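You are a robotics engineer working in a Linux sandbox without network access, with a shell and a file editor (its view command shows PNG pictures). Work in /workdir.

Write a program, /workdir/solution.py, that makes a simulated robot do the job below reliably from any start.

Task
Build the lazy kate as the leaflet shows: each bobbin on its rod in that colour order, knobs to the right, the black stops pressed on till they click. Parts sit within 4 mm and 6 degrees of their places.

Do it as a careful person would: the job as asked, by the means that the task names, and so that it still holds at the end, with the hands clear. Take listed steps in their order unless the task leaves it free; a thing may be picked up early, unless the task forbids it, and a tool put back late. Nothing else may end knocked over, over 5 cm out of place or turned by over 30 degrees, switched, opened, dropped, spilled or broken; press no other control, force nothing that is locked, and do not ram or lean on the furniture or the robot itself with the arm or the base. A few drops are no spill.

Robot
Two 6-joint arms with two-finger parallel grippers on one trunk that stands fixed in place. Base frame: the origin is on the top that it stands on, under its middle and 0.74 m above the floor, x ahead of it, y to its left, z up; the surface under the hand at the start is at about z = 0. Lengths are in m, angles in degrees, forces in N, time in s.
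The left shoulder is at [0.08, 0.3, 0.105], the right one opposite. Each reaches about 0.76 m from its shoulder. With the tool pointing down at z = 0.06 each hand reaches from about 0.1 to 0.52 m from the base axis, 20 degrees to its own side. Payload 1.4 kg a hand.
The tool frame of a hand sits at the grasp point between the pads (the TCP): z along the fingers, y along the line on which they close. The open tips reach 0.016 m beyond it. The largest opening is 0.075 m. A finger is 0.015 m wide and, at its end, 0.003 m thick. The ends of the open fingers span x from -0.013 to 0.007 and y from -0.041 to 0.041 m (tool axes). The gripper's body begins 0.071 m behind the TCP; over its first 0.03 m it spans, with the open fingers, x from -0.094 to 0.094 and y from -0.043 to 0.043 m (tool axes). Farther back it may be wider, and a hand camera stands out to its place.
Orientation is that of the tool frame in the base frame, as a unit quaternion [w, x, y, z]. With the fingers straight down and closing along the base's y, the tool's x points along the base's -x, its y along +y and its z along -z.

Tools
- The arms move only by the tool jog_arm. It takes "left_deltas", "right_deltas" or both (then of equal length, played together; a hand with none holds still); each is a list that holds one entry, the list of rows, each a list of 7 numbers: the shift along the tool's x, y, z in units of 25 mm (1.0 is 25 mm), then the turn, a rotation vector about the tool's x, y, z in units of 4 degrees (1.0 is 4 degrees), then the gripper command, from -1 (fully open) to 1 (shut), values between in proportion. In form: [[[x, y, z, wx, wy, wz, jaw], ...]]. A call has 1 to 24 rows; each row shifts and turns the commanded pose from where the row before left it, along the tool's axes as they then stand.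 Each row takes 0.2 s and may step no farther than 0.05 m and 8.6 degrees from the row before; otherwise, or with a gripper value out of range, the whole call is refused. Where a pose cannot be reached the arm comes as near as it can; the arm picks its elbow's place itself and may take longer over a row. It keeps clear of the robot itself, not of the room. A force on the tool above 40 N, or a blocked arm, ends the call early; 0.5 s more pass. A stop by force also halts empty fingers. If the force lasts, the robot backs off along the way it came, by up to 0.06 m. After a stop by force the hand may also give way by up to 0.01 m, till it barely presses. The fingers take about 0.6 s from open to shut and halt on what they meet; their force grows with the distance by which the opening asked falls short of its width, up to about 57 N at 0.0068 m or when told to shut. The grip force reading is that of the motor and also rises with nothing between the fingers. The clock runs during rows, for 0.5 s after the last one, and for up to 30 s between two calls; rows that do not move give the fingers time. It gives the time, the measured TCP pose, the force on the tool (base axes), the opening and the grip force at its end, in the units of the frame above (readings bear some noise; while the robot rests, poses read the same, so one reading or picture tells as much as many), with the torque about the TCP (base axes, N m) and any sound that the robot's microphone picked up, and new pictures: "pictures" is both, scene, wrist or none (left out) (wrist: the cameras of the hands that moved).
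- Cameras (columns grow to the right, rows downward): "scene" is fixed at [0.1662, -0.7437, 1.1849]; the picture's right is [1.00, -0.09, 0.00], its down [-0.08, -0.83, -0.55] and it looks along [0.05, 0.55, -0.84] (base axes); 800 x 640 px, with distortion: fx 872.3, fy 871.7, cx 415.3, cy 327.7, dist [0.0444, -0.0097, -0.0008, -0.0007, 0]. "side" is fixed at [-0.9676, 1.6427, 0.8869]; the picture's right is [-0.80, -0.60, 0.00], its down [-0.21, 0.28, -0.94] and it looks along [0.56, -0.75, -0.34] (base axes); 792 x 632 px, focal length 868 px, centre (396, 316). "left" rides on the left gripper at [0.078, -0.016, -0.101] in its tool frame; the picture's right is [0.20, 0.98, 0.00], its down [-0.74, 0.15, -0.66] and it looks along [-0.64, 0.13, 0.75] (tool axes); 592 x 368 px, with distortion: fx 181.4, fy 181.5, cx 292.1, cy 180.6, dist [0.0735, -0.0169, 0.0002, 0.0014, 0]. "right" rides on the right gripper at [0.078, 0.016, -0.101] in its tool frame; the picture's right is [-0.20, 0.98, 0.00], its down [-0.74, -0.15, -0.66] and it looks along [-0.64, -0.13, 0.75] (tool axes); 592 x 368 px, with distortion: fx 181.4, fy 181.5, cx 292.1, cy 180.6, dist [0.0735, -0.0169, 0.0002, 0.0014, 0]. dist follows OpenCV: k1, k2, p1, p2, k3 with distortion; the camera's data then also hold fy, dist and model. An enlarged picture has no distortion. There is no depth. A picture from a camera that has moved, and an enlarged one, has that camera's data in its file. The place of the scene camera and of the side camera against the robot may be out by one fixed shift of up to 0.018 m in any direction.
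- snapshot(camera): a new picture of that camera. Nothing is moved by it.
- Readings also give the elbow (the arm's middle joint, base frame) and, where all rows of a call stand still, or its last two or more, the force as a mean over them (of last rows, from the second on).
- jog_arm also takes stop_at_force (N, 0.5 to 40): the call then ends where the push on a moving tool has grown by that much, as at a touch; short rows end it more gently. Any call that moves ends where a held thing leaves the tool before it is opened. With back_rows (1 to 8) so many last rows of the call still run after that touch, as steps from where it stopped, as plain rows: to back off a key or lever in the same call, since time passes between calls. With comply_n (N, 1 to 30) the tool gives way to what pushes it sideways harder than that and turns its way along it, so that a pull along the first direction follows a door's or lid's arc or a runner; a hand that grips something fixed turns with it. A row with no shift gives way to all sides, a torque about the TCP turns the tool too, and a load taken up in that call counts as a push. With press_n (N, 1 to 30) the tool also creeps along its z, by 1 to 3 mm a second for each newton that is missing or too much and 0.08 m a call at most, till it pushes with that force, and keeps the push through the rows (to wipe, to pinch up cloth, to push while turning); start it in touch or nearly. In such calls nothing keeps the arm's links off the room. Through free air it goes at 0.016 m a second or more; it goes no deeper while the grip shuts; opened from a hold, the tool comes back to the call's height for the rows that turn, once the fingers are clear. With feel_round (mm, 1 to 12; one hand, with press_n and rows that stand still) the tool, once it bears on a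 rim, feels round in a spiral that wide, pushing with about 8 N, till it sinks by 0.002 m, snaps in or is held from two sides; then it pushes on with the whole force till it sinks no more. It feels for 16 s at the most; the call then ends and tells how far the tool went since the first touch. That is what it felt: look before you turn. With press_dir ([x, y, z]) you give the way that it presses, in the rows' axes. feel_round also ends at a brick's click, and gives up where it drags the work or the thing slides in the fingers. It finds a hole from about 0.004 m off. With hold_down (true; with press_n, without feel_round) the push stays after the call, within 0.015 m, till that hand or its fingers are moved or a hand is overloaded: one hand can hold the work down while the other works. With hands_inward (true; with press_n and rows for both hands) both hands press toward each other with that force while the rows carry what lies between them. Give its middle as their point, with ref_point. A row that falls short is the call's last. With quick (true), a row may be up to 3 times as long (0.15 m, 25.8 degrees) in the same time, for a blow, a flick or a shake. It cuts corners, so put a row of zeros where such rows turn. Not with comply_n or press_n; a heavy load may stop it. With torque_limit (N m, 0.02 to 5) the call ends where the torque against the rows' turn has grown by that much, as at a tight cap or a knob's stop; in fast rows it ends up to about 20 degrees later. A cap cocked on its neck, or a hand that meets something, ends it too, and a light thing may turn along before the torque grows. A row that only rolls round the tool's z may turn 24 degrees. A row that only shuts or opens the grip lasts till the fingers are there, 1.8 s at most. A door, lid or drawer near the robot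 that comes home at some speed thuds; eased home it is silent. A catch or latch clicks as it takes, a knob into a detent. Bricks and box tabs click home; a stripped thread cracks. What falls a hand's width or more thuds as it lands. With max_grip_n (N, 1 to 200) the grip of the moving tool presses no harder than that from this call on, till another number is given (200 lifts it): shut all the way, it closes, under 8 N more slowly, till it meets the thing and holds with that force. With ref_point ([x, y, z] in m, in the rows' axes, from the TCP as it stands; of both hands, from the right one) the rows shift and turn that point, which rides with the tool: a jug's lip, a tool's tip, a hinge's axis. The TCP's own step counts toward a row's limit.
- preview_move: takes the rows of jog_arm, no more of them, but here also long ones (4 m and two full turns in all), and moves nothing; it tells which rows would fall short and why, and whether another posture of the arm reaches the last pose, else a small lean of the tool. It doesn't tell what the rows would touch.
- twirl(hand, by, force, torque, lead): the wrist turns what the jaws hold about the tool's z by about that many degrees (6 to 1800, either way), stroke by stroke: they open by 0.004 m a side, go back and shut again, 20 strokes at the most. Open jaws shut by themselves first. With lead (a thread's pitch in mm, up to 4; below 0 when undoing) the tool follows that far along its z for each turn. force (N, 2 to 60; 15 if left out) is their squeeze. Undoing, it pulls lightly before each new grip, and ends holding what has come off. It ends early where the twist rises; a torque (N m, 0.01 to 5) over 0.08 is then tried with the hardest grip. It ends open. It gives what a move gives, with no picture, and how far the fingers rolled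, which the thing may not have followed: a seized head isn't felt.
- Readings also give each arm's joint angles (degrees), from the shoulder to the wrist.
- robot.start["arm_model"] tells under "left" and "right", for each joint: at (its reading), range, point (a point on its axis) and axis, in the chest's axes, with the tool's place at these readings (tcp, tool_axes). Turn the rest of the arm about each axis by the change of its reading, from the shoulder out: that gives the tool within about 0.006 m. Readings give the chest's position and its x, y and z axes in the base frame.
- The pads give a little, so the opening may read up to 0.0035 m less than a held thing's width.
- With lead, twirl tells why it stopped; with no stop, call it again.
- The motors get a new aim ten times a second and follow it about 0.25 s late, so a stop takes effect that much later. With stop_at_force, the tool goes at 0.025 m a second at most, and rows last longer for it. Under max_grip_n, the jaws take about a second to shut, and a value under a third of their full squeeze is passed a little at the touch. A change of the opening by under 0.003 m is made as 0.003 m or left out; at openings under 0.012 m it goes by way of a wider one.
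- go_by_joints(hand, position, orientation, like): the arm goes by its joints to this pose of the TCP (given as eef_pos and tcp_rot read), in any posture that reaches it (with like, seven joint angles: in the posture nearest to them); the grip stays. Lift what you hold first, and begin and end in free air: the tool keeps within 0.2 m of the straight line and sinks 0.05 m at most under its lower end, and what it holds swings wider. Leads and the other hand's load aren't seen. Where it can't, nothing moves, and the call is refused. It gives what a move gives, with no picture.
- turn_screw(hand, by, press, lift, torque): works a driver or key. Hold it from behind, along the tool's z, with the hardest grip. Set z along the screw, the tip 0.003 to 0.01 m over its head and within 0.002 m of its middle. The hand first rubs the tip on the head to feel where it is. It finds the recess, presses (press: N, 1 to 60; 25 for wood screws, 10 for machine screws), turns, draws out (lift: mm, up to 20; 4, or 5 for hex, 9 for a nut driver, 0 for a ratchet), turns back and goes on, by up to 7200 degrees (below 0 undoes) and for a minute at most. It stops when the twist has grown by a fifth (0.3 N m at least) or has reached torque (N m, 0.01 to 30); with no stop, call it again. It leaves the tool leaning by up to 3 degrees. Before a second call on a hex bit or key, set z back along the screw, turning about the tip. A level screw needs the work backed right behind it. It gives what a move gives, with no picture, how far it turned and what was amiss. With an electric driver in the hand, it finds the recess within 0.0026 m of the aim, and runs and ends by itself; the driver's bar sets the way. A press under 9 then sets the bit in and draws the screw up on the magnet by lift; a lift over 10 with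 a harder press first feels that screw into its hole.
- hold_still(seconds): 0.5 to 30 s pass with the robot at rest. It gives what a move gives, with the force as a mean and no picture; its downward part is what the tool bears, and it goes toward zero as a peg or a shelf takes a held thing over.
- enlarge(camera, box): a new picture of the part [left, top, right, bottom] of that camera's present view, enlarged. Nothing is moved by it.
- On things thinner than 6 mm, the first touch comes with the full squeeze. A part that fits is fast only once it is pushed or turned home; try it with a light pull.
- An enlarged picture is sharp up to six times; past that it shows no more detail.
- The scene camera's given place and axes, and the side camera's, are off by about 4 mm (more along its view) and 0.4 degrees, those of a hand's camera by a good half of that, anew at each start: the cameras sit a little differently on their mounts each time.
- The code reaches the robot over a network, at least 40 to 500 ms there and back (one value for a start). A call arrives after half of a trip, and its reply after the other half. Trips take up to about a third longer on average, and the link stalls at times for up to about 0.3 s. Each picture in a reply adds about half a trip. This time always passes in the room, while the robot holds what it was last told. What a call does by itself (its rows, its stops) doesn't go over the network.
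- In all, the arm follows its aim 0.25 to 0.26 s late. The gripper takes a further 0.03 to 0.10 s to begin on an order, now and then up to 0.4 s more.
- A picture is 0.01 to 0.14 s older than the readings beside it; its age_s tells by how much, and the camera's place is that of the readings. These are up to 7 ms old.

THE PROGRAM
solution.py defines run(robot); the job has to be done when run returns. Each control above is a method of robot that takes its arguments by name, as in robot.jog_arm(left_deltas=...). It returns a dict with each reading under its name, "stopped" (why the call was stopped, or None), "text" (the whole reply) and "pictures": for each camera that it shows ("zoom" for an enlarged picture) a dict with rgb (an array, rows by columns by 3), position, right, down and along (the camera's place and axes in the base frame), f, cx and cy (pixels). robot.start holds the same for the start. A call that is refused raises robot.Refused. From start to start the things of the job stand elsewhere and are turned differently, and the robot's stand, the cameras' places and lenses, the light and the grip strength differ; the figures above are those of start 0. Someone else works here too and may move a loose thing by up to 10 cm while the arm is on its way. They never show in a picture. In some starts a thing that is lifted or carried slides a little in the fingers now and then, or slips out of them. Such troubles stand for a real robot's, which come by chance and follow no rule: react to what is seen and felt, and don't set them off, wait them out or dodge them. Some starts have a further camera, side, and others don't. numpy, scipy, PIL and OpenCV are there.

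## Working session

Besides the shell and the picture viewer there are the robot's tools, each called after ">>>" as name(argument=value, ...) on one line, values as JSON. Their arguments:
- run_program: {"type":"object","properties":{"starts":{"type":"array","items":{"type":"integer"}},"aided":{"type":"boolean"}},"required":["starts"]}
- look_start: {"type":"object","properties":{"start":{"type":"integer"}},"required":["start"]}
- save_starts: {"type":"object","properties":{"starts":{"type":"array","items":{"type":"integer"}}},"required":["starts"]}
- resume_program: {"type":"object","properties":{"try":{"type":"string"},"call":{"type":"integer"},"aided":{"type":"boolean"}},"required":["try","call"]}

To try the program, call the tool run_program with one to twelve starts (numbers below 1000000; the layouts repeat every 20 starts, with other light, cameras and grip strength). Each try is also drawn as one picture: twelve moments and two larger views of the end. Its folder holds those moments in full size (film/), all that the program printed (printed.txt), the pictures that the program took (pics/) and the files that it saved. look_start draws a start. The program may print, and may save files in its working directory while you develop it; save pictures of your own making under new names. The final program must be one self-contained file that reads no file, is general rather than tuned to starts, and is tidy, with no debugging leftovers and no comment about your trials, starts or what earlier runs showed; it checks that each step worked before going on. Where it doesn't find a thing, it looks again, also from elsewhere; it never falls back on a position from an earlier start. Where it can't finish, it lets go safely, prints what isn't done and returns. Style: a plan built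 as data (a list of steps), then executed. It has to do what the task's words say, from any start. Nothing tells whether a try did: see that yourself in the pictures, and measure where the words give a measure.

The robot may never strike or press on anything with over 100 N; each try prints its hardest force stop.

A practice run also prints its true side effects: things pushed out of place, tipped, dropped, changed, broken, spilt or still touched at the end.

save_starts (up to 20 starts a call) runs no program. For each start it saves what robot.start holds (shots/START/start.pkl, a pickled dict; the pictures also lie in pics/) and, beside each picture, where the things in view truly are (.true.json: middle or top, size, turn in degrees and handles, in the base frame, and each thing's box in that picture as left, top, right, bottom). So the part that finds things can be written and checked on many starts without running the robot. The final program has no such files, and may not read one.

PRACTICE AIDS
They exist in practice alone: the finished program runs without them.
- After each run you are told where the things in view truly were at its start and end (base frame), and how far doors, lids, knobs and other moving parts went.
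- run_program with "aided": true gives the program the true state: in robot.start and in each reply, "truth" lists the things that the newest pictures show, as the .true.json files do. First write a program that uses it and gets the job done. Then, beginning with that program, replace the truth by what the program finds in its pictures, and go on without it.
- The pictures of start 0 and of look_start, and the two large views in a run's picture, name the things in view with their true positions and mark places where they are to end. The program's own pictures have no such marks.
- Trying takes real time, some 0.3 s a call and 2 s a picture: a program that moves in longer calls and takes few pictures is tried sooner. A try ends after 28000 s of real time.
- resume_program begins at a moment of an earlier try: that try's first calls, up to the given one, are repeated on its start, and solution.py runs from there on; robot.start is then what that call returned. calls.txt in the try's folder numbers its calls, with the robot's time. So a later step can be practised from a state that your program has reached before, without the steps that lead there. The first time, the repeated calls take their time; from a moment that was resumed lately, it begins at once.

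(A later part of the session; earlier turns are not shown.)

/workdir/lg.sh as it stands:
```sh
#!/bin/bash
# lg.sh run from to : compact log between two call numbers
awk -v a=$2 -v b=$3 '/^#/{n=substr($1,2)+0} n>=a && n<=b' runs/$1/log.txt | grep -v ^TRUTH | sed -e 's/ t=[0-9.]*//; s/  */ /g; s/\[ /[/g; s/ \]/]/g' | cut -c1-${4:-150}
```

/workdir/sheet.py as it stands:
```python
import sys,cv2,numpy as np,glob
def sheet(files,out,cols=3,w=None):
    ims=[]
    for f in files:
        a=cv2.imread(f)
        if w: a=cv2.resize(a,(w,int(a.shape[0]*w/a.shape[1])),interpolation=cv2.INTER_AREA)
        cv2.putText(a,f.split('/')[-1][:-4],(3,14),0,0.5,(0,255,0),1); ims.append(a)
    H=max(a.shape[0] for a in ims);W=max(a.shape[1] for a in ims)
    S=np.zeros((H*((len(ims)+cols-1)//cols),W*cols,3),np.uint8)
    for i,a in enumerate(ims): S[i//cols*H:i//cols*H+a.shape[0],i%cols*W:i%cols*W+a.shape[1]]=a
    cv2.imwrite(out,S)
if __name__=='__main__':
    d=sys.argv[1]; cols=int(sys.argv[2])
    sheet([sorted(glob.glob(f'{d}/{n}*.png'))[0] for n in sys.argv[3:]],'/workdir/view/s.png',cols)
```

View /workdir/view/s.png

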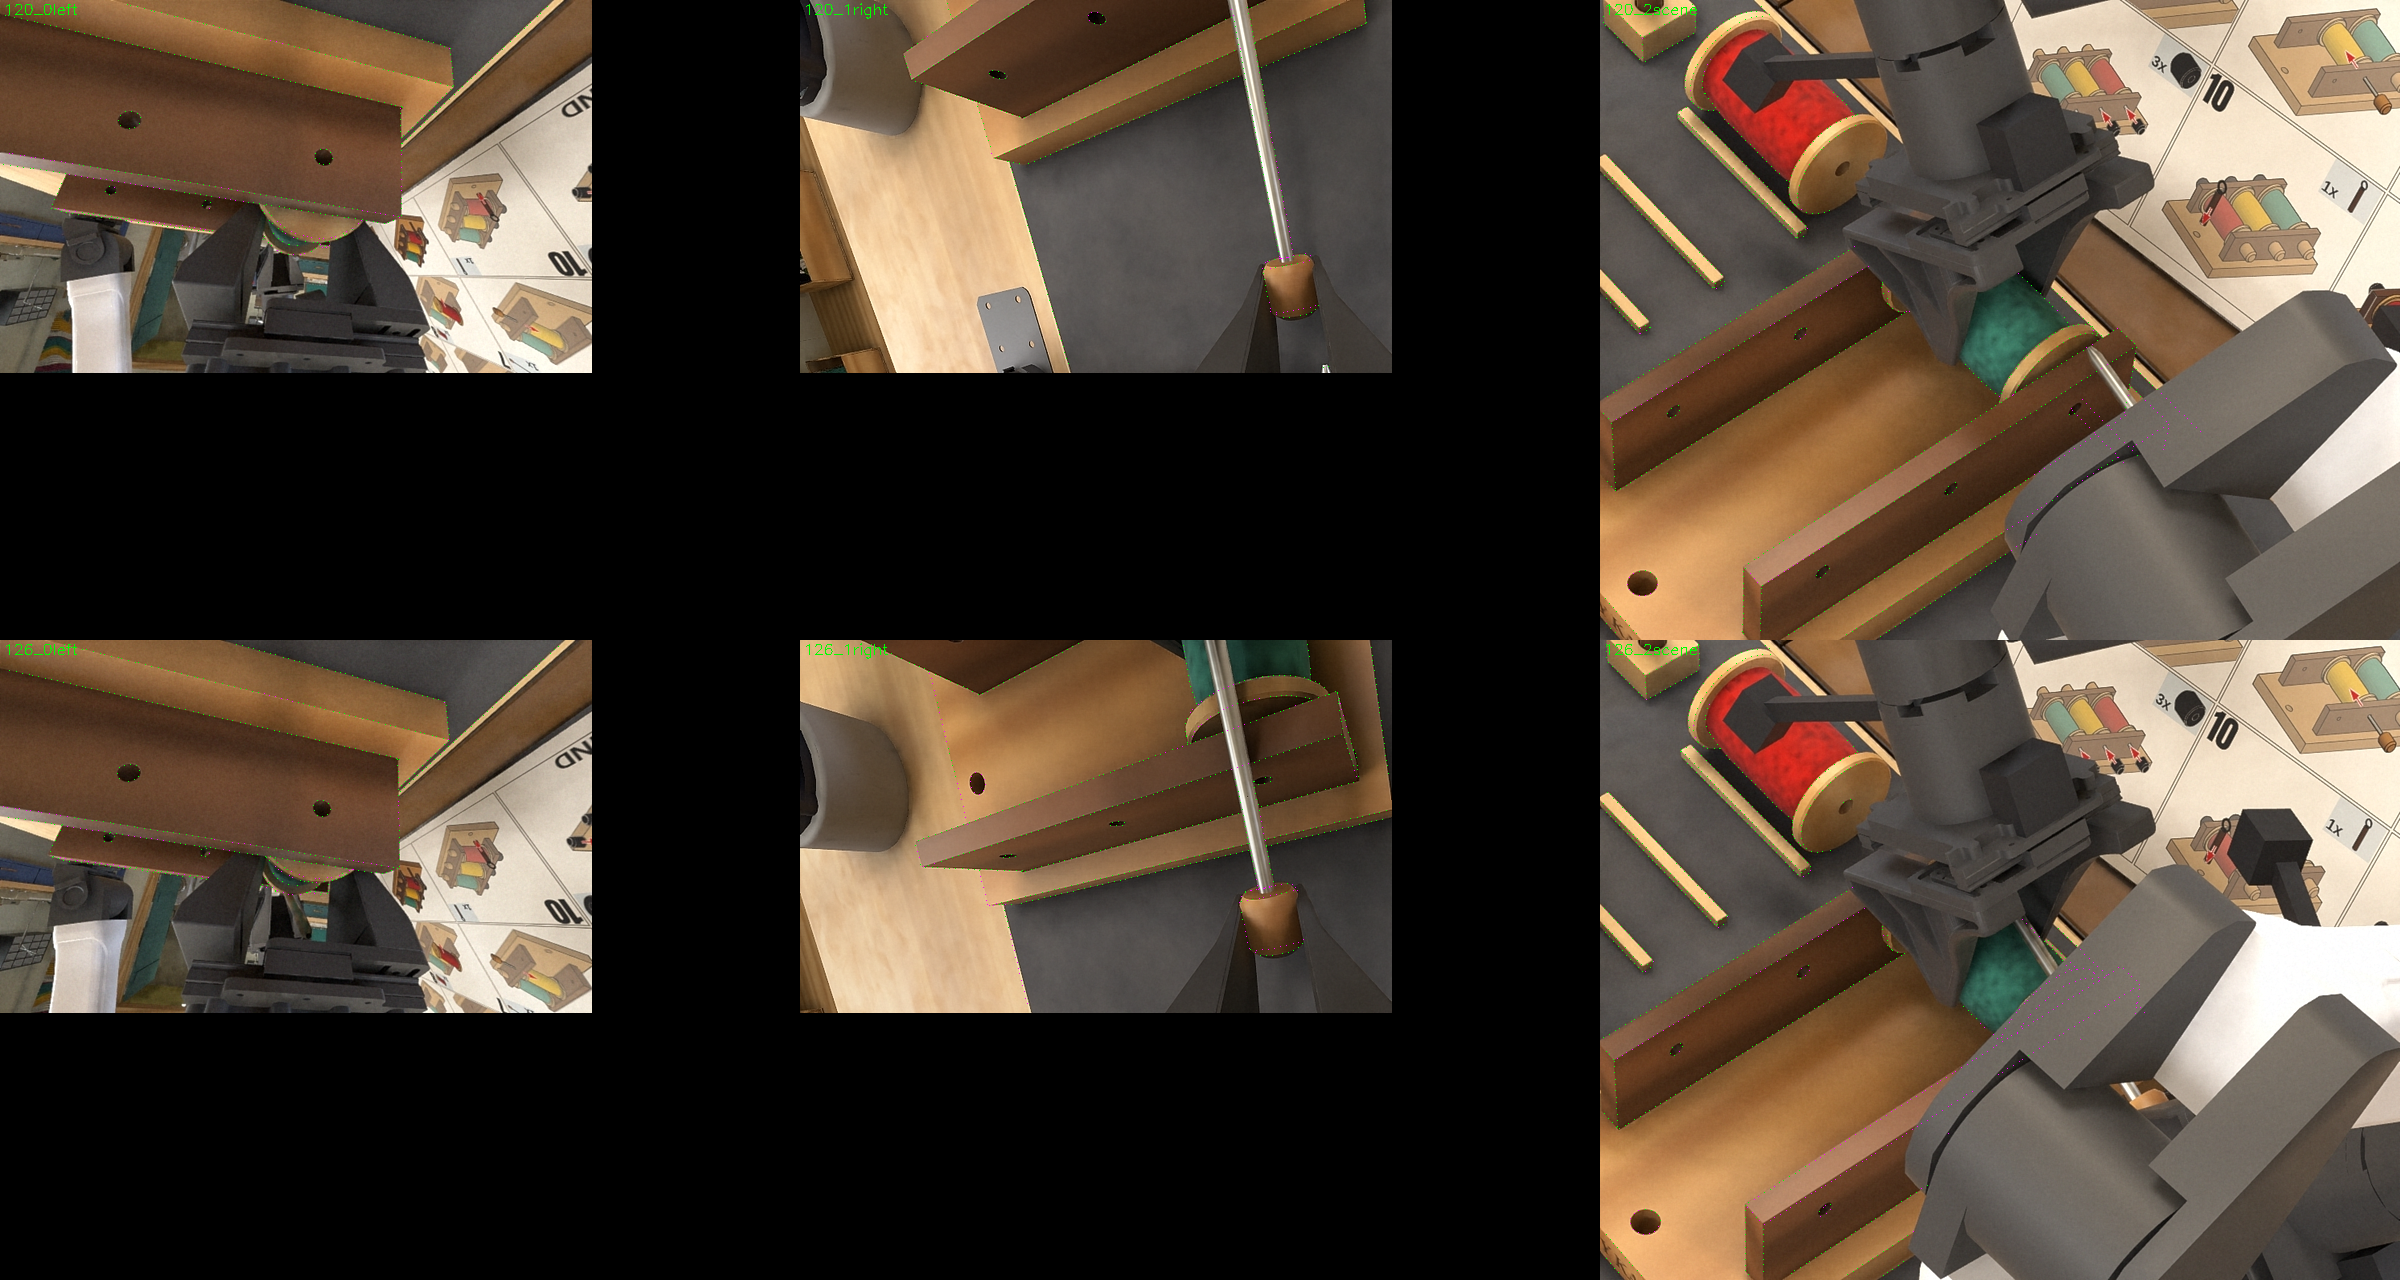

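```bash
cd /workdir && ls runs/014_start61/fit | grep -E "^(07|08)" | tr '\n' ' '; python3 sheet.py runs/014_start61/fit 3 085_0right. 085_0right_r 089_0left. 089_1right. 092_0left. 092_1right. 097_0left. 097_1right. 077_1 2>&1 | tail -1; python3 - <<'E'
import sys,glob
sys.path.insert(0,'/workdir')
from sheet import sheet
d='/workdir/runs/014_start61/fit/'
sheet([d+n+'.png' for n in '085_0right 085_0right_r 089_0left 089_1right 092_0left 092_1right 097_0left 097_1right'.split()],'/workdir/view/s.png',3)
E
```

```text
073_0left.png 073_0left_r.png 073_1right.png 073_1right_r.png 077_0right.png 077_0right_r.png 077_1right.png 077_1right_r.png 085_0right.png 085_0right_r.png 089_0left.png 089_0left_r.png 089_1right.png 089_1right_r.png IndexError: list index out of range
```

View /workdir/view/s.png

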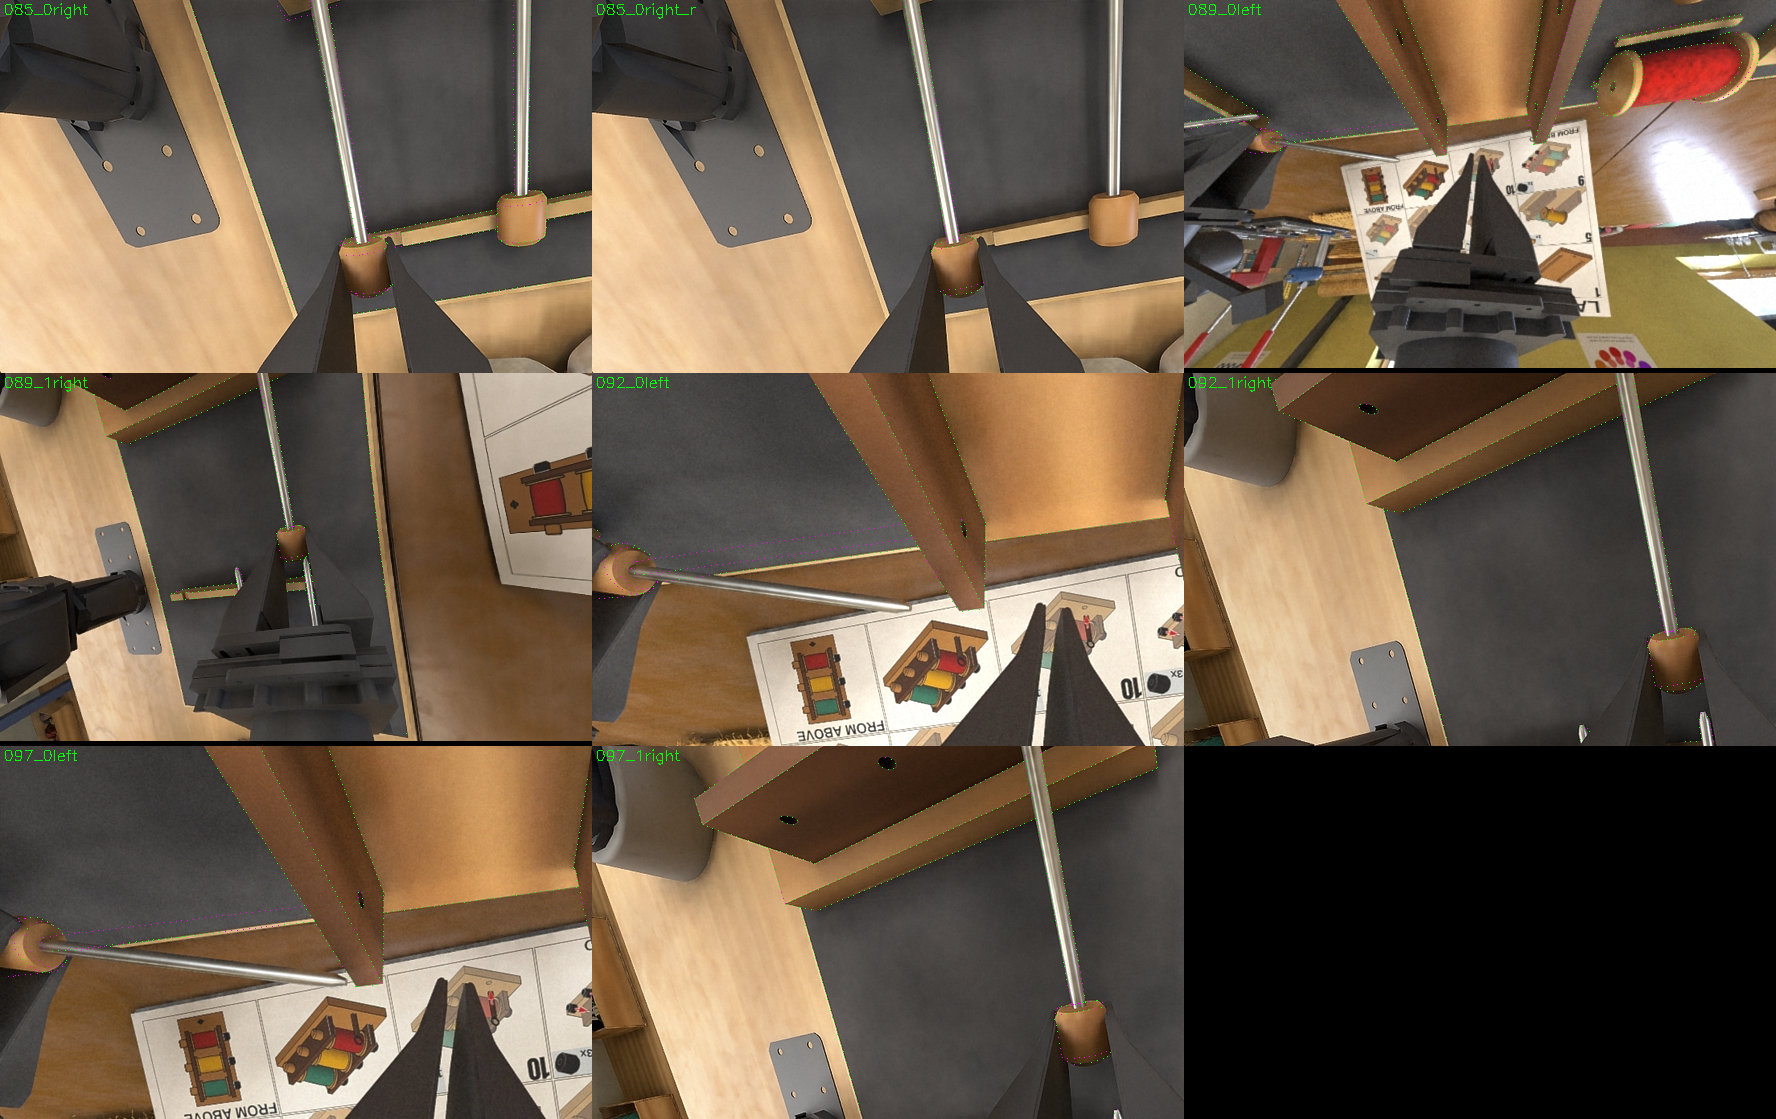

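```bash
cd /workdir && grep -nE "^(REFIT|SETBACK|FAILED|LOST|started|threaded|===)" runs/014_start74/log.txt | cut -c1-170; grep -nE "^(REFIT|SETBACK|FAILED|LOST|started|threaded|second)" runs/014_start34/log.txt | cut -c1-170; grep -hE "^REFIT" runs/01[34]_*/log.txt | cut -c1-120 | sort | awk '{print}' | head -70
```

```text
11:=== checkpoint 10 0 find_kit [] t=24.9 real=58
48:=== checkpoint 42 1 stand_board ['right board'] t=75.1 real=219
86:=== checkpoint 73 2 stand_board ['left board'] t=125.5 real=371
99:REFIT far rod (79.0, 121) (98.0, 124) [ -3.4  -1.6 -22.7  -0.1   0.1  -0.4]
102:SETBACK 3 the far rod stayed behind
114:REFIT far rod (81.0, 128) (100.0, 132) [-0.7  2.4 -1.4 -3.8  0.3  0.2]
137:started [ -3.2 -48.5  -3. ] [  -3.2 -120.5   -2.3   -0.3   -0.     0. ]
138:=== checkpoint 109 3 start_rod ['far rod'] t=174.5 real=484
151:REFIT far rod (120.0, 243) (240.0, 265) [ 0.8 -0.2  6.3 10.5 -0.5 -1.5]
163:SETBACK 4 the far rod didn't enter the teal bobbin
169:REFIT far rod (73.0, 249) (239.0, 274) [ 0.1  0.1  1.  14.1  0.  -0.4]
175:SETBACK 4 the far rod didn't enter the teal bobbin
180:REFIT far rod (49.0, 231) (195.0, 249) [-0.1 -0.3  0.3 13.2  0.   0. ]
184:SETBACK 4 the far rod didn't enter the teal bobbin
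190:REFIT far rod (50.0, 208) (137.0, 215) [-0.1 -0.1  0.6 12.5 -0.1 -0.5]
194:SETBACK 4 the far rod didn't enter the teal bobbin
128:started [  1.7 -48.9   2. ] [   1.5 -120.9    1.1    0.3   -0.    -0. ]
158:threaded 30 [-0.  29.8  3.1] [ -0.3 -42.2  -1.    1.6  -0.   -0.1] [-0.2 -0.4 -1.4  0.1  0.   0.1]
173:second hole [-0.2 52.5 -3.4]
181:REFIT base (14.0, 274) (229.0, 283) [-1.1 13.5 -0.   0.  -0.   3.7]
183:REFIT far rod (23.0, 41) (42.0, 57) [ 0.   0.  -0.2  1.5  0.   0.1]
186:SETBACK 5 the far rod isn't in its place
195:second hole [-1.3 56.3  0.6]
231:started [  0.9 -48.2  -0.5] [   0.4 -120.2    0.5   -0.4    0.    -0.2]
260:threaded 30 [ 0.2 32.6 -1.4] [ -0.6 -39.4  -0.1  -0.6   0.   -0.3] [-1.  -0.9 -0.7 -0.2 -0.   0. ]
275:second hole [-0.6 58.6  0.9]
280:REFIT middle rod (16.0, 32) (20.0, 25) [-0.1 -0.4 -0.8  0.8  0.  -0.1]
309:started [ -0.6 -47.9  -0.6] [   0.1 -119.9    0.3   -0.4   -0.     0.3]
338:threaded 30 [ 1.6 29.7 -1.1] [ -0.6 -42.3   0.1  -0.5   0.   -0.9] [ 1.   0.6 -1.1 -0.  -0.   0.5]
355:second hole [-0.1 57.6  0.5]
REFIT base (14.0, 274) (229.0, 283) [-1.1 13.5 -0.   0.  -0.   3.7]
REFIT base (78.0, 267) (137.0, 271) [ 2.5  0.9  0.  -0.   0.   1. ]
REFIT far rod (111.0, 159) (147.0, 161) [-0.2  0.1  0.1  1.6  0.1  0.1]
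REFIT far rod (120.0, 243) (240.0, 265) [ 0.8 -0.2  6.3 10.5 -0.5 -1.5]
REFIT far rod (161.0, 292) (237.0, 298) [-0.  -0.  -1.5  7.3 -0.  -0.7]
REFIT far rod (179.0, 295) (225.0, 295) [-0.   0.  -0.  -1.  -0.   0.2]
REFIT far rod (189.0, 294) (266.0, 301) [ 0.  -0.1 -0.8  6.6 -0.  -0.8]
REFIT far rod (22.0, 92) (71.0, 92) [-0.5 -1.  -0.2 11.1 -0.2  0.5]
REFIT far rod (23.0, 41) (42.0, 57) [ 0.   0.  -0.2  1.5  0.   0.1]
REFIT far rod (39.0, 88) (55.0, 90) [-0.1  0.3  1.3  4.  -0.1  0.8]
REFIT far rod (43.0, 85) (67.0, 85) [-0.1  0.3  1.   6.5 -0.2  0.9]
REFIT far rod (49.0, 231) (195.0, 249) [-0.1 -0.3  0.3 13.2  0.   0. ]
REFIT far rod (50.0, 208) (137.0, 215) [-0.1 -0.1  0.6 12.5 -0.1 -0.5]
REFIT far rod (55.0, 90) (79.0, 94) [-0.  -0.7 -1.   5.5 -0.3 -0.5]
REFIT far rod (73.0, 249) (239.0, 274) [ 0.1  0.1  1.  14.1  0.  -0.4]
REFIT far rod (78.0, 127) (105.0, 128) [-1.1 -1.  -4.3 -7.   0.4  0.7]
REFIT far rod (79.0, 121) (98.0, 124) [ -3.4  -1.6 -22.7  -0.1   0.1  -0.4]
REFIT far rod (79.0, 122) (101.0, 114) [ -0.6   1.    2.4 -14.4   0.1   1.4]
REFIT far rod (81.0, 125) (99.0, 126) [-0.8 -2.6 -7.  -8.7  0.2  1. ]
REFIT far rod (81.0, 128) (100.0, 132) [-0.7  2.4 -1.4 -3.8  0.3  0.2]
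REFIT far rod (99.0, 287) (178.0, 293) [ 1.   1.4  9.   0.9 -0.6  0. ]
REFIT far stop (26.0, 96) (90.0, 96) [ 0.9 -1.9  3.5 -0.7 -0.4  0.1]
REFIT left board (140.0, 197) (167.0, 201) [-0.1 -0.7  0.3 -1.4  0.1  0.1]
REFIT left board (141.0, 203) (168.0, 206) [-0.3  0.4  0.1  0.7  0.5  0.3]
REFIT left board (143.0, 274) (177.0, 276) [-0.1  0.6 -3.1 -0.1  0.9  0.2]
REFIT left board (152.0, 201) (176.0, 199) [-0.1 -0.7  0.3 -1.5 -0.   0.1]
REFIT left board (266.0, 424) (328.0, 422) [ 0.   0.4 -0.2  0.7  0.  -0. ]
REFIT left board (66.0, 202) (163.0, 202) [-0.8 -0.1 -4.4  0.4  0.9  0.2]
REFIT left board (85.0, 197) (163.0, 200) [-1.3 -1.1 -5.  -1.7  1.9 -0. ]
REFIT middle rod (108.0, 155) (127.0, 151) [-0.5  0.   0.2  0.1  0.2  0.2]
REFIT middle rod (16.0, 32) (20.0, 25) [-0.1 -0.4 -0.8  0.8  0.  -0.1]
REFIT near stop (28.0, 104) (87.0, 96) [-1.6 -2.   2.7  1.6  0.7  0.8]
REFIT near stop (36.0, 105) (84.0, 107) [-1.  -0.8  4.4  0.8  0.5  1.7]
REFIT post (56.0, 144) (77.0, 141) [ 0.2 -0.3 -0.9  1.1 -0.6 -0.2]
REFIT post (77.0, 170) (86.0, 140) [-0.   1.8 -0.7  3.1 -0.4  0.3]
REFIT red bobbin (39.0, 85) (54.0, 81) [-0.1 -0.8 -0.6  0.9  0.  -0.5]
REFIT red bobbin (44.0, 77) (58.0, 72) [ 0.1  0.5 -0.4  1.   0.  -0.2]
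REFIT red bobbin (96.0, 160) (116.0, 159) [ 0.4  0.3 -0.5  0.9  0.   0.3]
REFIT right board (120.0, 311) (169.0, 299) [-0.2  2.5 -2.1 -3.7 -0.4 -0.2]
REFIT right board (122.0, 206) (173.0, 207) [-0.2 -1.1 -1.1 -1.5  0.1  0.1]
REFIT right board (124.0, 401) (228.0, 437) [ -1.8  -0.3 -21.3   0.1   7.1  -0.2]
REFIT right board (156.0, 417) (335.0, 430) [-0.3  0.1 -3.4  0.6  1.1 -0.4]
REFIT right board (59.0, 196) (135.0, 197) [-1.1  0.2 -7.4  0.3  2.2  0. ]
REFIT yellow bobbin (57.0, 135) (107.0, 134) [ 0.1  0.2  0.   2.1  0.  -0.1]
```

```bash
cd /workdir && ./lg.sh 014_start74 74 125 200; ls runs/014_start74/fit | grep -E "^(08|09|1[0-2])" | tr '\n' ' '
```

```text
#74 | r24 at [252. -457.7 113.4] off [0.1 0.2 0.4 -0.2 -0.5 0.4] F [-3.1 2.5 -2.] w 36.3
#75 | r6 at [233.9 -480.7 69.1] off [-0.2 -0.4 1.4 -0. -0.1 0.2] F [0.8 -1. 0.2] w 36.3
#77 fit 0.6s surprise 5.4 farrod:151/216 midrod:105/207 nearod:30/79
#77 fit 0.3s surprise 1.0 
#78 | r5 at [230.6 -479.8 41.4] off [0.2 -0.3 2. 0. -0.2 0.1] F [-0.6 0.9 1.4] w 36.3
#79 | r1 at [230.5 -479.2 38.9] off [-0.1 0.3 1.5 -0. -0.2 0.3] F [-0.2 0. 0.7] w 36.3
#80 | r2 at [229.2 -478.6 38.9] off [-1.4 0.8 1.5 0.3 0.1 0.3] F [-1.7 3.1 2.2] w 20.2
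#81 | r4 at [229.4 -479.8 62.6] off [0.6 -1.3 -2.3 -0.2 -0.2 -0.2] F [-0.1 1. -2.6] w 20.2
#82 fit 0.2s surprise 3.4 farrod:79/121 midrod:67/120
#82 fit 0.1s surprise 2.3 farrod:80/120
#82 fit 0.1s surprise 2.9 farrod:83/120
#82 fit 0.1s surprise 2.6 farrod:98/124
REFIT far rod (79.0, 121) (98.0, 124) [-3.4 -1.6 -22.7 -0.1 0.1 -0.4]
#83 | r2 at [230.8 -478.9 64.] off [0.8 -0.7 -0.9 -0.2 -0.1 -0.2] F [-0.2 0.9 0.5] w 34.3
#84 | r3 at [230.6 -479.5 93.1] off [0.8 -0.4 0. 0. 0. 0.1] F [1.4 -3.2 0.4] w 34.3
SETBACK 3 the far rod stayed behind
#85 | r4 at [227.3 -482.1 71.1] off [0.6 0. 1.8 0.3 0. 0.2] F [-0.3 0.6 1.4] w 34.3
#87 fit 0.5s surprise 4.2 midrod:121/204 nearod:32/77
#88 | r7 at [229.6 -480.8 38.9] off [0.7 -0.2 1.5 0.2 -0.2 -0.1] F [-0.5 0.2 2.4] w 34.3
#89 | r1 at [229.3 -481.2 38.3] off [0.4 -0.5 2.2 0.2 -0.3 -0.1] F [0.6 -1.8 6.9] w 34.3
#90 | r1 at [230.9 -480.6 38.2] off [1.8 0.1 3.2 0. -0.7 -0.3] F [2.7 -4.6 8.8] w 37.0
#91 | r1 at [230.8 -480.5 37.9] off [2.5 0.5 3.8 0.2 -0.7 -0.2] F [-0.9 -1.1 9.1] w 37.0
#92 | r1 at [230.5 -481. 37.5] off [2.8 0.2 4.2 0.3 -0.7 -0.4] F [0.4 -0.8 12.4] w 37.0
#93 | r2 at [225.8 -480.4 37.5] off [-1.9 0.8 4.1 0.4 0.7 -0.7] F [-0.3 -2.2 8.7] w 20.9
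#94 | r5 at [226.1 -480.8 61.6] off [0.6 -0.5 -1.9 -0.1 -0.1 0.1] F [1.3 -0.1 -2.7] w 20.7
#95 fit 0.3s surprise 5.7 farrod:81/128 midrod:82/122
#95 fit 0.2s surprise 2.2 farrod:100/132
REFIT far rod (81.0, 128) (100.0, 132) [-0.7 2.4 -1.4 -3.8 0.3 0.2]
#95 fit 0.2s surprise 4.1 farrod:92/124
watch left 1 [65.1 69.3 65. 64.2]
#96 | l8 at [379.9 -114.2 125.6] off [-1.2 -0.5 2.9 -0.5 0.3 -0.1] F [-0.2 0. 1.1] w 5.5
#97 | r15 at [386.6 -324.6 73.2] off [-0.8 -1.3 -0.7 -0.4 -0. 0.3] F [0.1 -0.1 1.3] w 20.7
#99 fit 0.6s surprise 4.1 bas:80/83 rigboa:69/77 lefboa:56/62 farrod:106/167
#99 fit 0.3s surprise 2.8 farrod:102/167
#99 fit 0.3s surprise 2.2 farrod:97/167
#100 | r4 at [388.3 -310.3 68.8] off [-0.3 -1. -2.2 0.1 0.3 0.2] F [-1. -0.4 -1.4] w 20.7
#102 fit 0.4s surprise 7.4 bas:187/194 rigboa:122/133 lefboa:16/16 farrod:168/301
#102 fit 0.3s surprise 2.8 farrod:189/301
#102 fit 0.3s surprise 2.6 farrod:184/301
#103 | r1 at [388.6 -310.1 70.1] off [-0.2 -0.5 -1. -0. 0.1 0.1] F [0.3 -1. -0.9] w 20.7
#104 | r1 at [388.6 -309.4 70.3] off [-0. -0.2 -0.4 0.1 -0.1 0.3] F [1.7 -0.9 -0.2] w 20.7
#105 | r1 at [388.8 -310.3 69.8] off [0.4 -1.1 -0.4 -0. -0.1 0.3] F [-3.4 1.9 -0.7] w 20.7
#106 | r1 at [388.8 -309.9 69.9] off [0.7 -1.1 -0. -0.1 -0.3 0.3] F [-1.4 0.3 -0.3] w 20.7
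line up far rod [2.5 0.5] [0.7 0.2]
#107 | r6 at [386.7 -296.4 67.7] off [-1.1 -1.3 -1.7 -0.3 0.2 0.2] F [2.5 -1.6 0.] w 20.7
#109 fit 0.5s surprise 2.5 bas:231/241 rigboa:135/147 lefboa:16/16 farrod:152/290
#109 fit 0.2s surprise 3.1 farrod:180/298
#109 fit 0.3s surprise 2.9 farrod:182/297
started [-3.2 -48.5 -3.] [-3.2 -120.5 -2.3 -0.3 -0. 0.]
=== checkpoint 109 3 start_rod ['far rod'] real=484
#110 | l18 at [321.6 71.5 88.3] off [-0.3 0.5 2.5 0.2 -0.2 -0.] F [0.7 -0.2 1.9] w 57.7
#112 fit 1.0s surprise 4.7 bas:151/163 rigboa:24/28 lefboa:103/110
#113 | l8 at [323.4 70.4 36.9] off [0.5 0.4 2.2 0.5 -0.2 0.1] F [-0.5 0.2 0.6] w 57.7
#114 | l1 at [322.1 70.6 33.5] off [-0.1 0.8 0.6 0.6 -0.3 -0.1] F [1.3 -1.9 0.3] w 57.7
#115 | l2 at [321.8 70.9 32.6] off [-0.4 1.1 -0.3 0.4 -0.3 -0.1] F [2.8 -1.1 0.] w 42.1
#116 | l4 at [321.5 71.5 57.5] off [-0.5 0.5 -0.9 0.2 0.1 -0.2] F [0.1 -0.8 -2.7] w 42.1
#117 fit 0.6s surprise 2.8 bas:31/34 rigboa:35/35 lefboa:38/40 teabob:132/165
#117 fit 0.2s surprise 1.7 teabob:16/174
#118 | l15 at [391.9 -95.8 110.7] off [-1.9 0.7 -1. 0.4 0.4 -0.5] F [5.6 -4.4 1.5] w 42.1
#121 fit 0.5s surprise 5.5 bas:568/623 rigboa:275/289 lefboa:193/233 teabob:202/237 farrod:120/243
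#121 fit 0.3s surprise 4.8 farrod:240/265
REFIT far rod (120.0, 243) (240.0, 265) [0.8 -0.2 6.3 10.5 -0.5 -1.5]
#122 | l1 at [392.4 -96.2 109.8] off [-1.8 0.3 -0.8 0.6 0.4 -0.4] F [4.8 -3.4 0.] w 42.1
line up teal bobbin [1.7 1.] [0.4 0.5]
#123 | l6 at [393.5 -96.6 93.5] off [-1. 0.4 -0.8 0.6 -0. -0.3] F [3.7 -5.8 0.8] w 42.1
between 0 [1.1 -0.1 36. -0.1 -0. 0.]
#124 | l7 at [392. -96.3 60.8] off [-1.4 0.9 2.5 0.5 -0.2 -0.3] F [-0.4 0.3 1.2] w 42.1
082_0right.png 082_0right_r.png 087_0right.png 087_1right.png 095_0right.png 095_0right_r.png 099_0left.png 099_0left_r.png 099_1right.png 099_1right_r.png 102_0left.png 102_0left_r.png 102_1right.png 102_1right_r.png 109_0left.png 109_0left_r.png 109_1right.png 109_1right_r.png 112_0left.png 112_1left.png 117_0left.png 117_0left_r.png 121_0left.png 121_0right_r.png 121_1right.png 121_1scene_r.png 121_2scene.png 127_0left.png 127_1right.png 127_2scene.png 
```

```bash
cd /workdir && cat > sh2.py <<'E'
import sys
from sheet import sheet
d='/workdir/runs/'+sys.argv[1]+'/fit/'
sheet([d+n+'.png' for n in sys.argv[3:]],'/workdir/view/s.png',int(sys.argv[2]))
E
python3 sh2.py 014_start74 3 077_1right 082_0right 082_0right_r 087_1right 095_0right 095_0right_r 102_0left 102_1right 109_0left
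```

```text
(no output)
```

View /workdir/view/s.png

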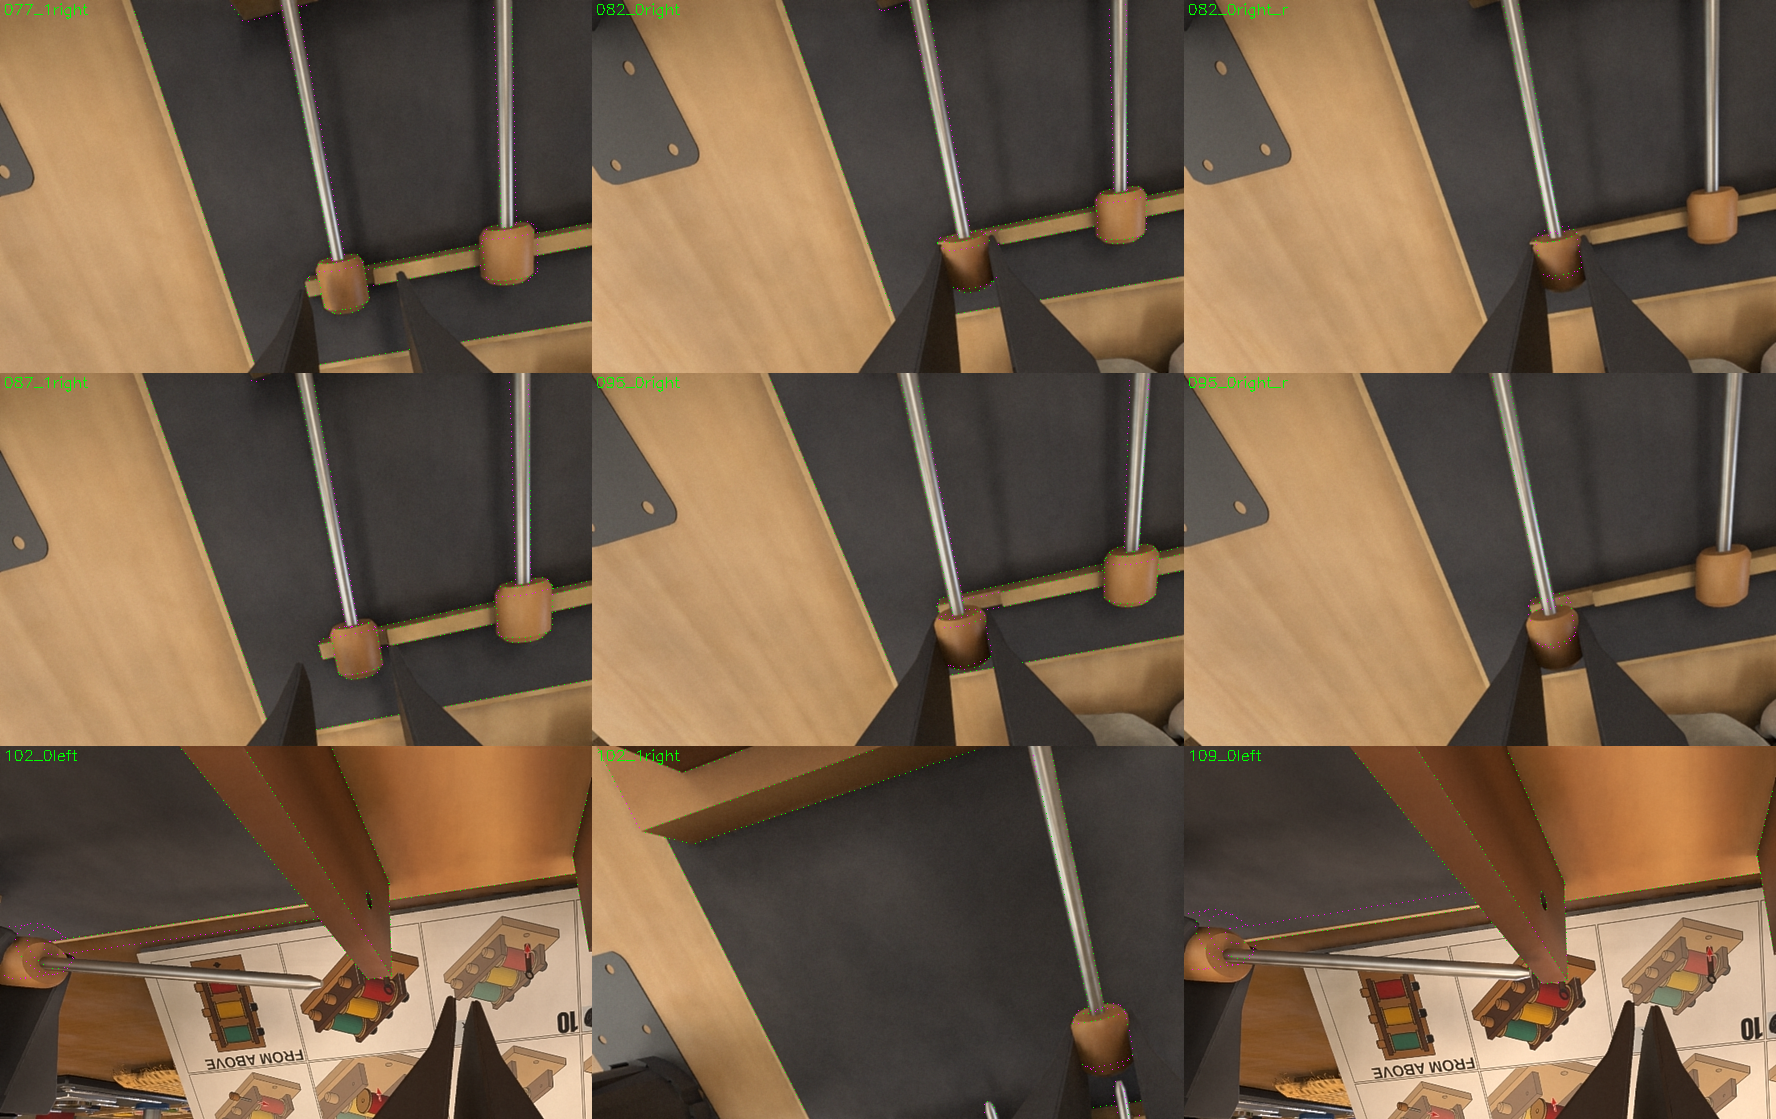

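```bash
cd /workdir && cat dev2.py | head -60; ls runs/014_start61 runs/014_start61/pics | head -40; grep -h "^second hole" runs/01[34]_*/log.txt | tr -d '[]' | awk '{print $4}' | sort -n | tr '\n' ' '; echo; grep -h "^started" runs/01[34]_*/log.txt | tr -d '[]' | awk '{printf "(%s %s %s) ", $2,$3,$4}'; echo;  grep -h "^threaded" runs/01[34]_*/log.txt | tr -d '[]' | awk '{printf "%s(%s %s %s) ", $2,$3,$4,$5}'
```

```text
"""offline helper: load a checkpoint state + the pictures of a run"""
import sys,pickle,json,glob,os,numpy as np,cv2
src=''.join(open(f).read() for f in sorted(glob.glob('/workdir/src/*.py')))
exec(src)
np.set_printoptions(precision=2,suppress=True,linewidth=200)
def load_picture(path):
    p=json.load(open(path[:-4]+'.json')); p['rgb']=cv2.imread(path)[:,:,::-1].copy(); return p
def overlay(world,view,things,path=None):
    m=Marks(world,view,things,4,2); im=view.rgb.copy()
    uv,_=m.linearise(world); off,odds=m.candidates(uv,3); ok=((np.abs(off)<1)&(odds>0)).any(1)
    for p,o in zip(np.round(uv).astype(int),ok):
        if 0<=p[0]<im.shape[1] and 0<=p[1]<im.shape[0]: im[p[1],p[0]]=(0,255,0) if o else (255,0,255)
    if path: cv2.imwrite(path,im[:,:,::-1])
    return im
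runs/014_start61:
calls.txt
film
film.png
fit
log.txt
pics
printed.txt
rec.pkl
solution.py
start.pkl
state_010.pkl
state_042.pkl
state_073.pkl
state_097.pkl
state_128.pkl
truth.pkl

runs/014_start61/pics:
000_left.json
000_left.png
000_right.json
000_right.png
000_scene.json
000_scene.png
000_side.json
000_side.png
004_right.json
004_right.png
005_left.json
005_left.png
006_zoom.json
006_zoom.png
011_left.json
011_left.png
012_right.json
012_right.png
013_zoom.json
013_zoom.png
016_left.json
52.5 55.7 55.8 55.8 56. 56.1 56.1 56.1 56.3 56.3 56.4 56.5 56.5 56.6 56.7 56.7 56.8 56.9 57.1 57.1 57.1 57.2 57.3 57.4 57.4 57.4 57.5 57.6 57.6 57.6 57.7 57.8 57.8 57.9 58. 58.1 58.1 58.1 58.2 58.2 58.3 58.3 58.4 58.5 58.5 58.5 58.5 58.6 58.8 58.8 58.8 58.8 59. 59. 59.1 59.1 59.3 59.6 
(-1. -48.2 -0.1) (-0.3 -50.2 0.5) (-0.8 -48.9 0.2) (-0.6 -50. 0.8) (-0.4 -48.7 0.5) (-0.5 -47.3 1.) (0.2 -49.5 3.2) (0.3 -48. 0.6) (-0. -48.8 -0.) (-0.4 -48.1 0.2) (-0.8 -49.2 1.1) (-0.6 -48.9 -0.1) (-0.9 -48.4 -0.4) (-0.3 -48.3 1.) (-1.6 -47.4 0.1) (-0.4 -47.6 0.6) (-0.5 -49.5 0.7) (-3.9 -54.9 -5.2) (0.4 -47.4 0.7) (-0.5 -50. -0.6) (0.3 -49.7 1.) (-0.4 -49.6 -0.4) (-1. -47.9 -0.4) (-0.9 -47.9 -0.4) (-0.8 -49.1 1.1) (0.7 -48.7 1.) (-0.4 -46.4 -0.5) (-0.4 -47.2 -0.4) (-0.1 -47.7 -1.) (0.5 -46.6 0.1) (-0.4 -48.6 0.9) (1.7 -48.9 2.) (0.9 -48.2 -0.5) (-0.6 -47.9 -0.6) (-0.9 -51.1 0.2) (-0.7 -48.4 0.1) (-0.9 -50.5 -0.1) (-1.3 -49.2 0.1) (-0.5 -48.2 0.5) (-1. -47.9 0.9) (2.2 -54.4 -1.1) (0.1 -48.9 1.3) (0.5 -49.2 1.1) (-0.8 -47.7 -0.1) (0.6 -48.8 0.3) (-0.3 -49.8 0.6) (-1.1 -48.1 0.3) (-0. -48.6 -0.5) (0.4 -48.1 -0.3) (-0.8 -47.7 1.2) (0.2 -49.6 -1.) (0.2 -48.5 -0.6) (-0.8 -49.5 0.3) (0.6 -47.7 3.4) (-0.6 -46.9 -0.) (-0.8 -48.7 0.3) (-0.6 -47.5 0.4) (-3.2 -48.5 -3.) (-0.1 -48.5 -0.8) (0.4 -49.5 -0.4) (-0.5 -47.4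 -0.1) 
30(0.1 27.4 -1.) 30(-0.3 27.2 -0.8) 10(-0.2 7.7 -0.5) 30(-0.3 28.8 -0.6) 30(-0.2 30. -0.9) 10(-1. 10.1 -1.1) 15(0.4 13.8 1.5) 20(-0. 18.1 0.) 15(0.6 14.2 -0.1) 30(-0.6 29.1 0.2) 10(0.6 8.6 0.5) 15(-1.1 13.6 -0.4) 15(0.3 14.5 -0.2) 15(0. 13.3 0.1) 15(-1.1 13.9 -0.2) 15(-1. 14.9 0.4) 15(0.5 13.7 -1.2) 15(-0.9 15.6 -0.1) 10(0.9 5.4 -0.8) 10(1.5 3.6 -2.7) 15(1.5 12.7 -0.) 30(-0.3 29.1 -0.8) 10(-0.7 7.7 -0.4) 15(-0.9 13.7 -0.6) 30(-0.9 31.1 1.1) 30(-0. 28.6 -1.2) 30(0.1 30.2 -1.5) 30(-0.5 29.3 2.2) 30(-0. 28.7 -1.9) 10(-1.1 7.5 0.) 30(-0. 29.8 3.1) 30(0.2 32.6 -1.4) 30(1.6 29.7 -1.1) 10(0.4 7.9 0.4) 10(-0.5 7.3 -0.4) 15(-0.3 13.5 -0.5) 30(-1.1 29. -0.8) 30(-0.8 29. -0.5) 15(-0.4 14.7 -0.1) 15(0.9 13. 2.6) 15(-0.8 14. 1.) 15(-0.8 12.2 -0.) 30(-0.5 27.7 -0.8) 10(-0.4 10.2 0.3) 10(-0.8 10.2 0.2) 15(-0.5 13.7 1.5) 15(-0.7 13.4 -0.2) 15(-0.9 15.5 0.5) 10(0.9 7.8 -0.6) 10(0.6 8.8 -1.1) 15(0.6 13. -0.1) 30(-5.8 32.9 13.2) 5(-0.6 4.6 -0.1) 15(-0.6 14.8 -0.6) 15(-0.4 17.3 0.1) 15(0.3 13.9 0.5) 15(0. 13.6 0.1) 15(-0.5 11.7 0.1) 
```

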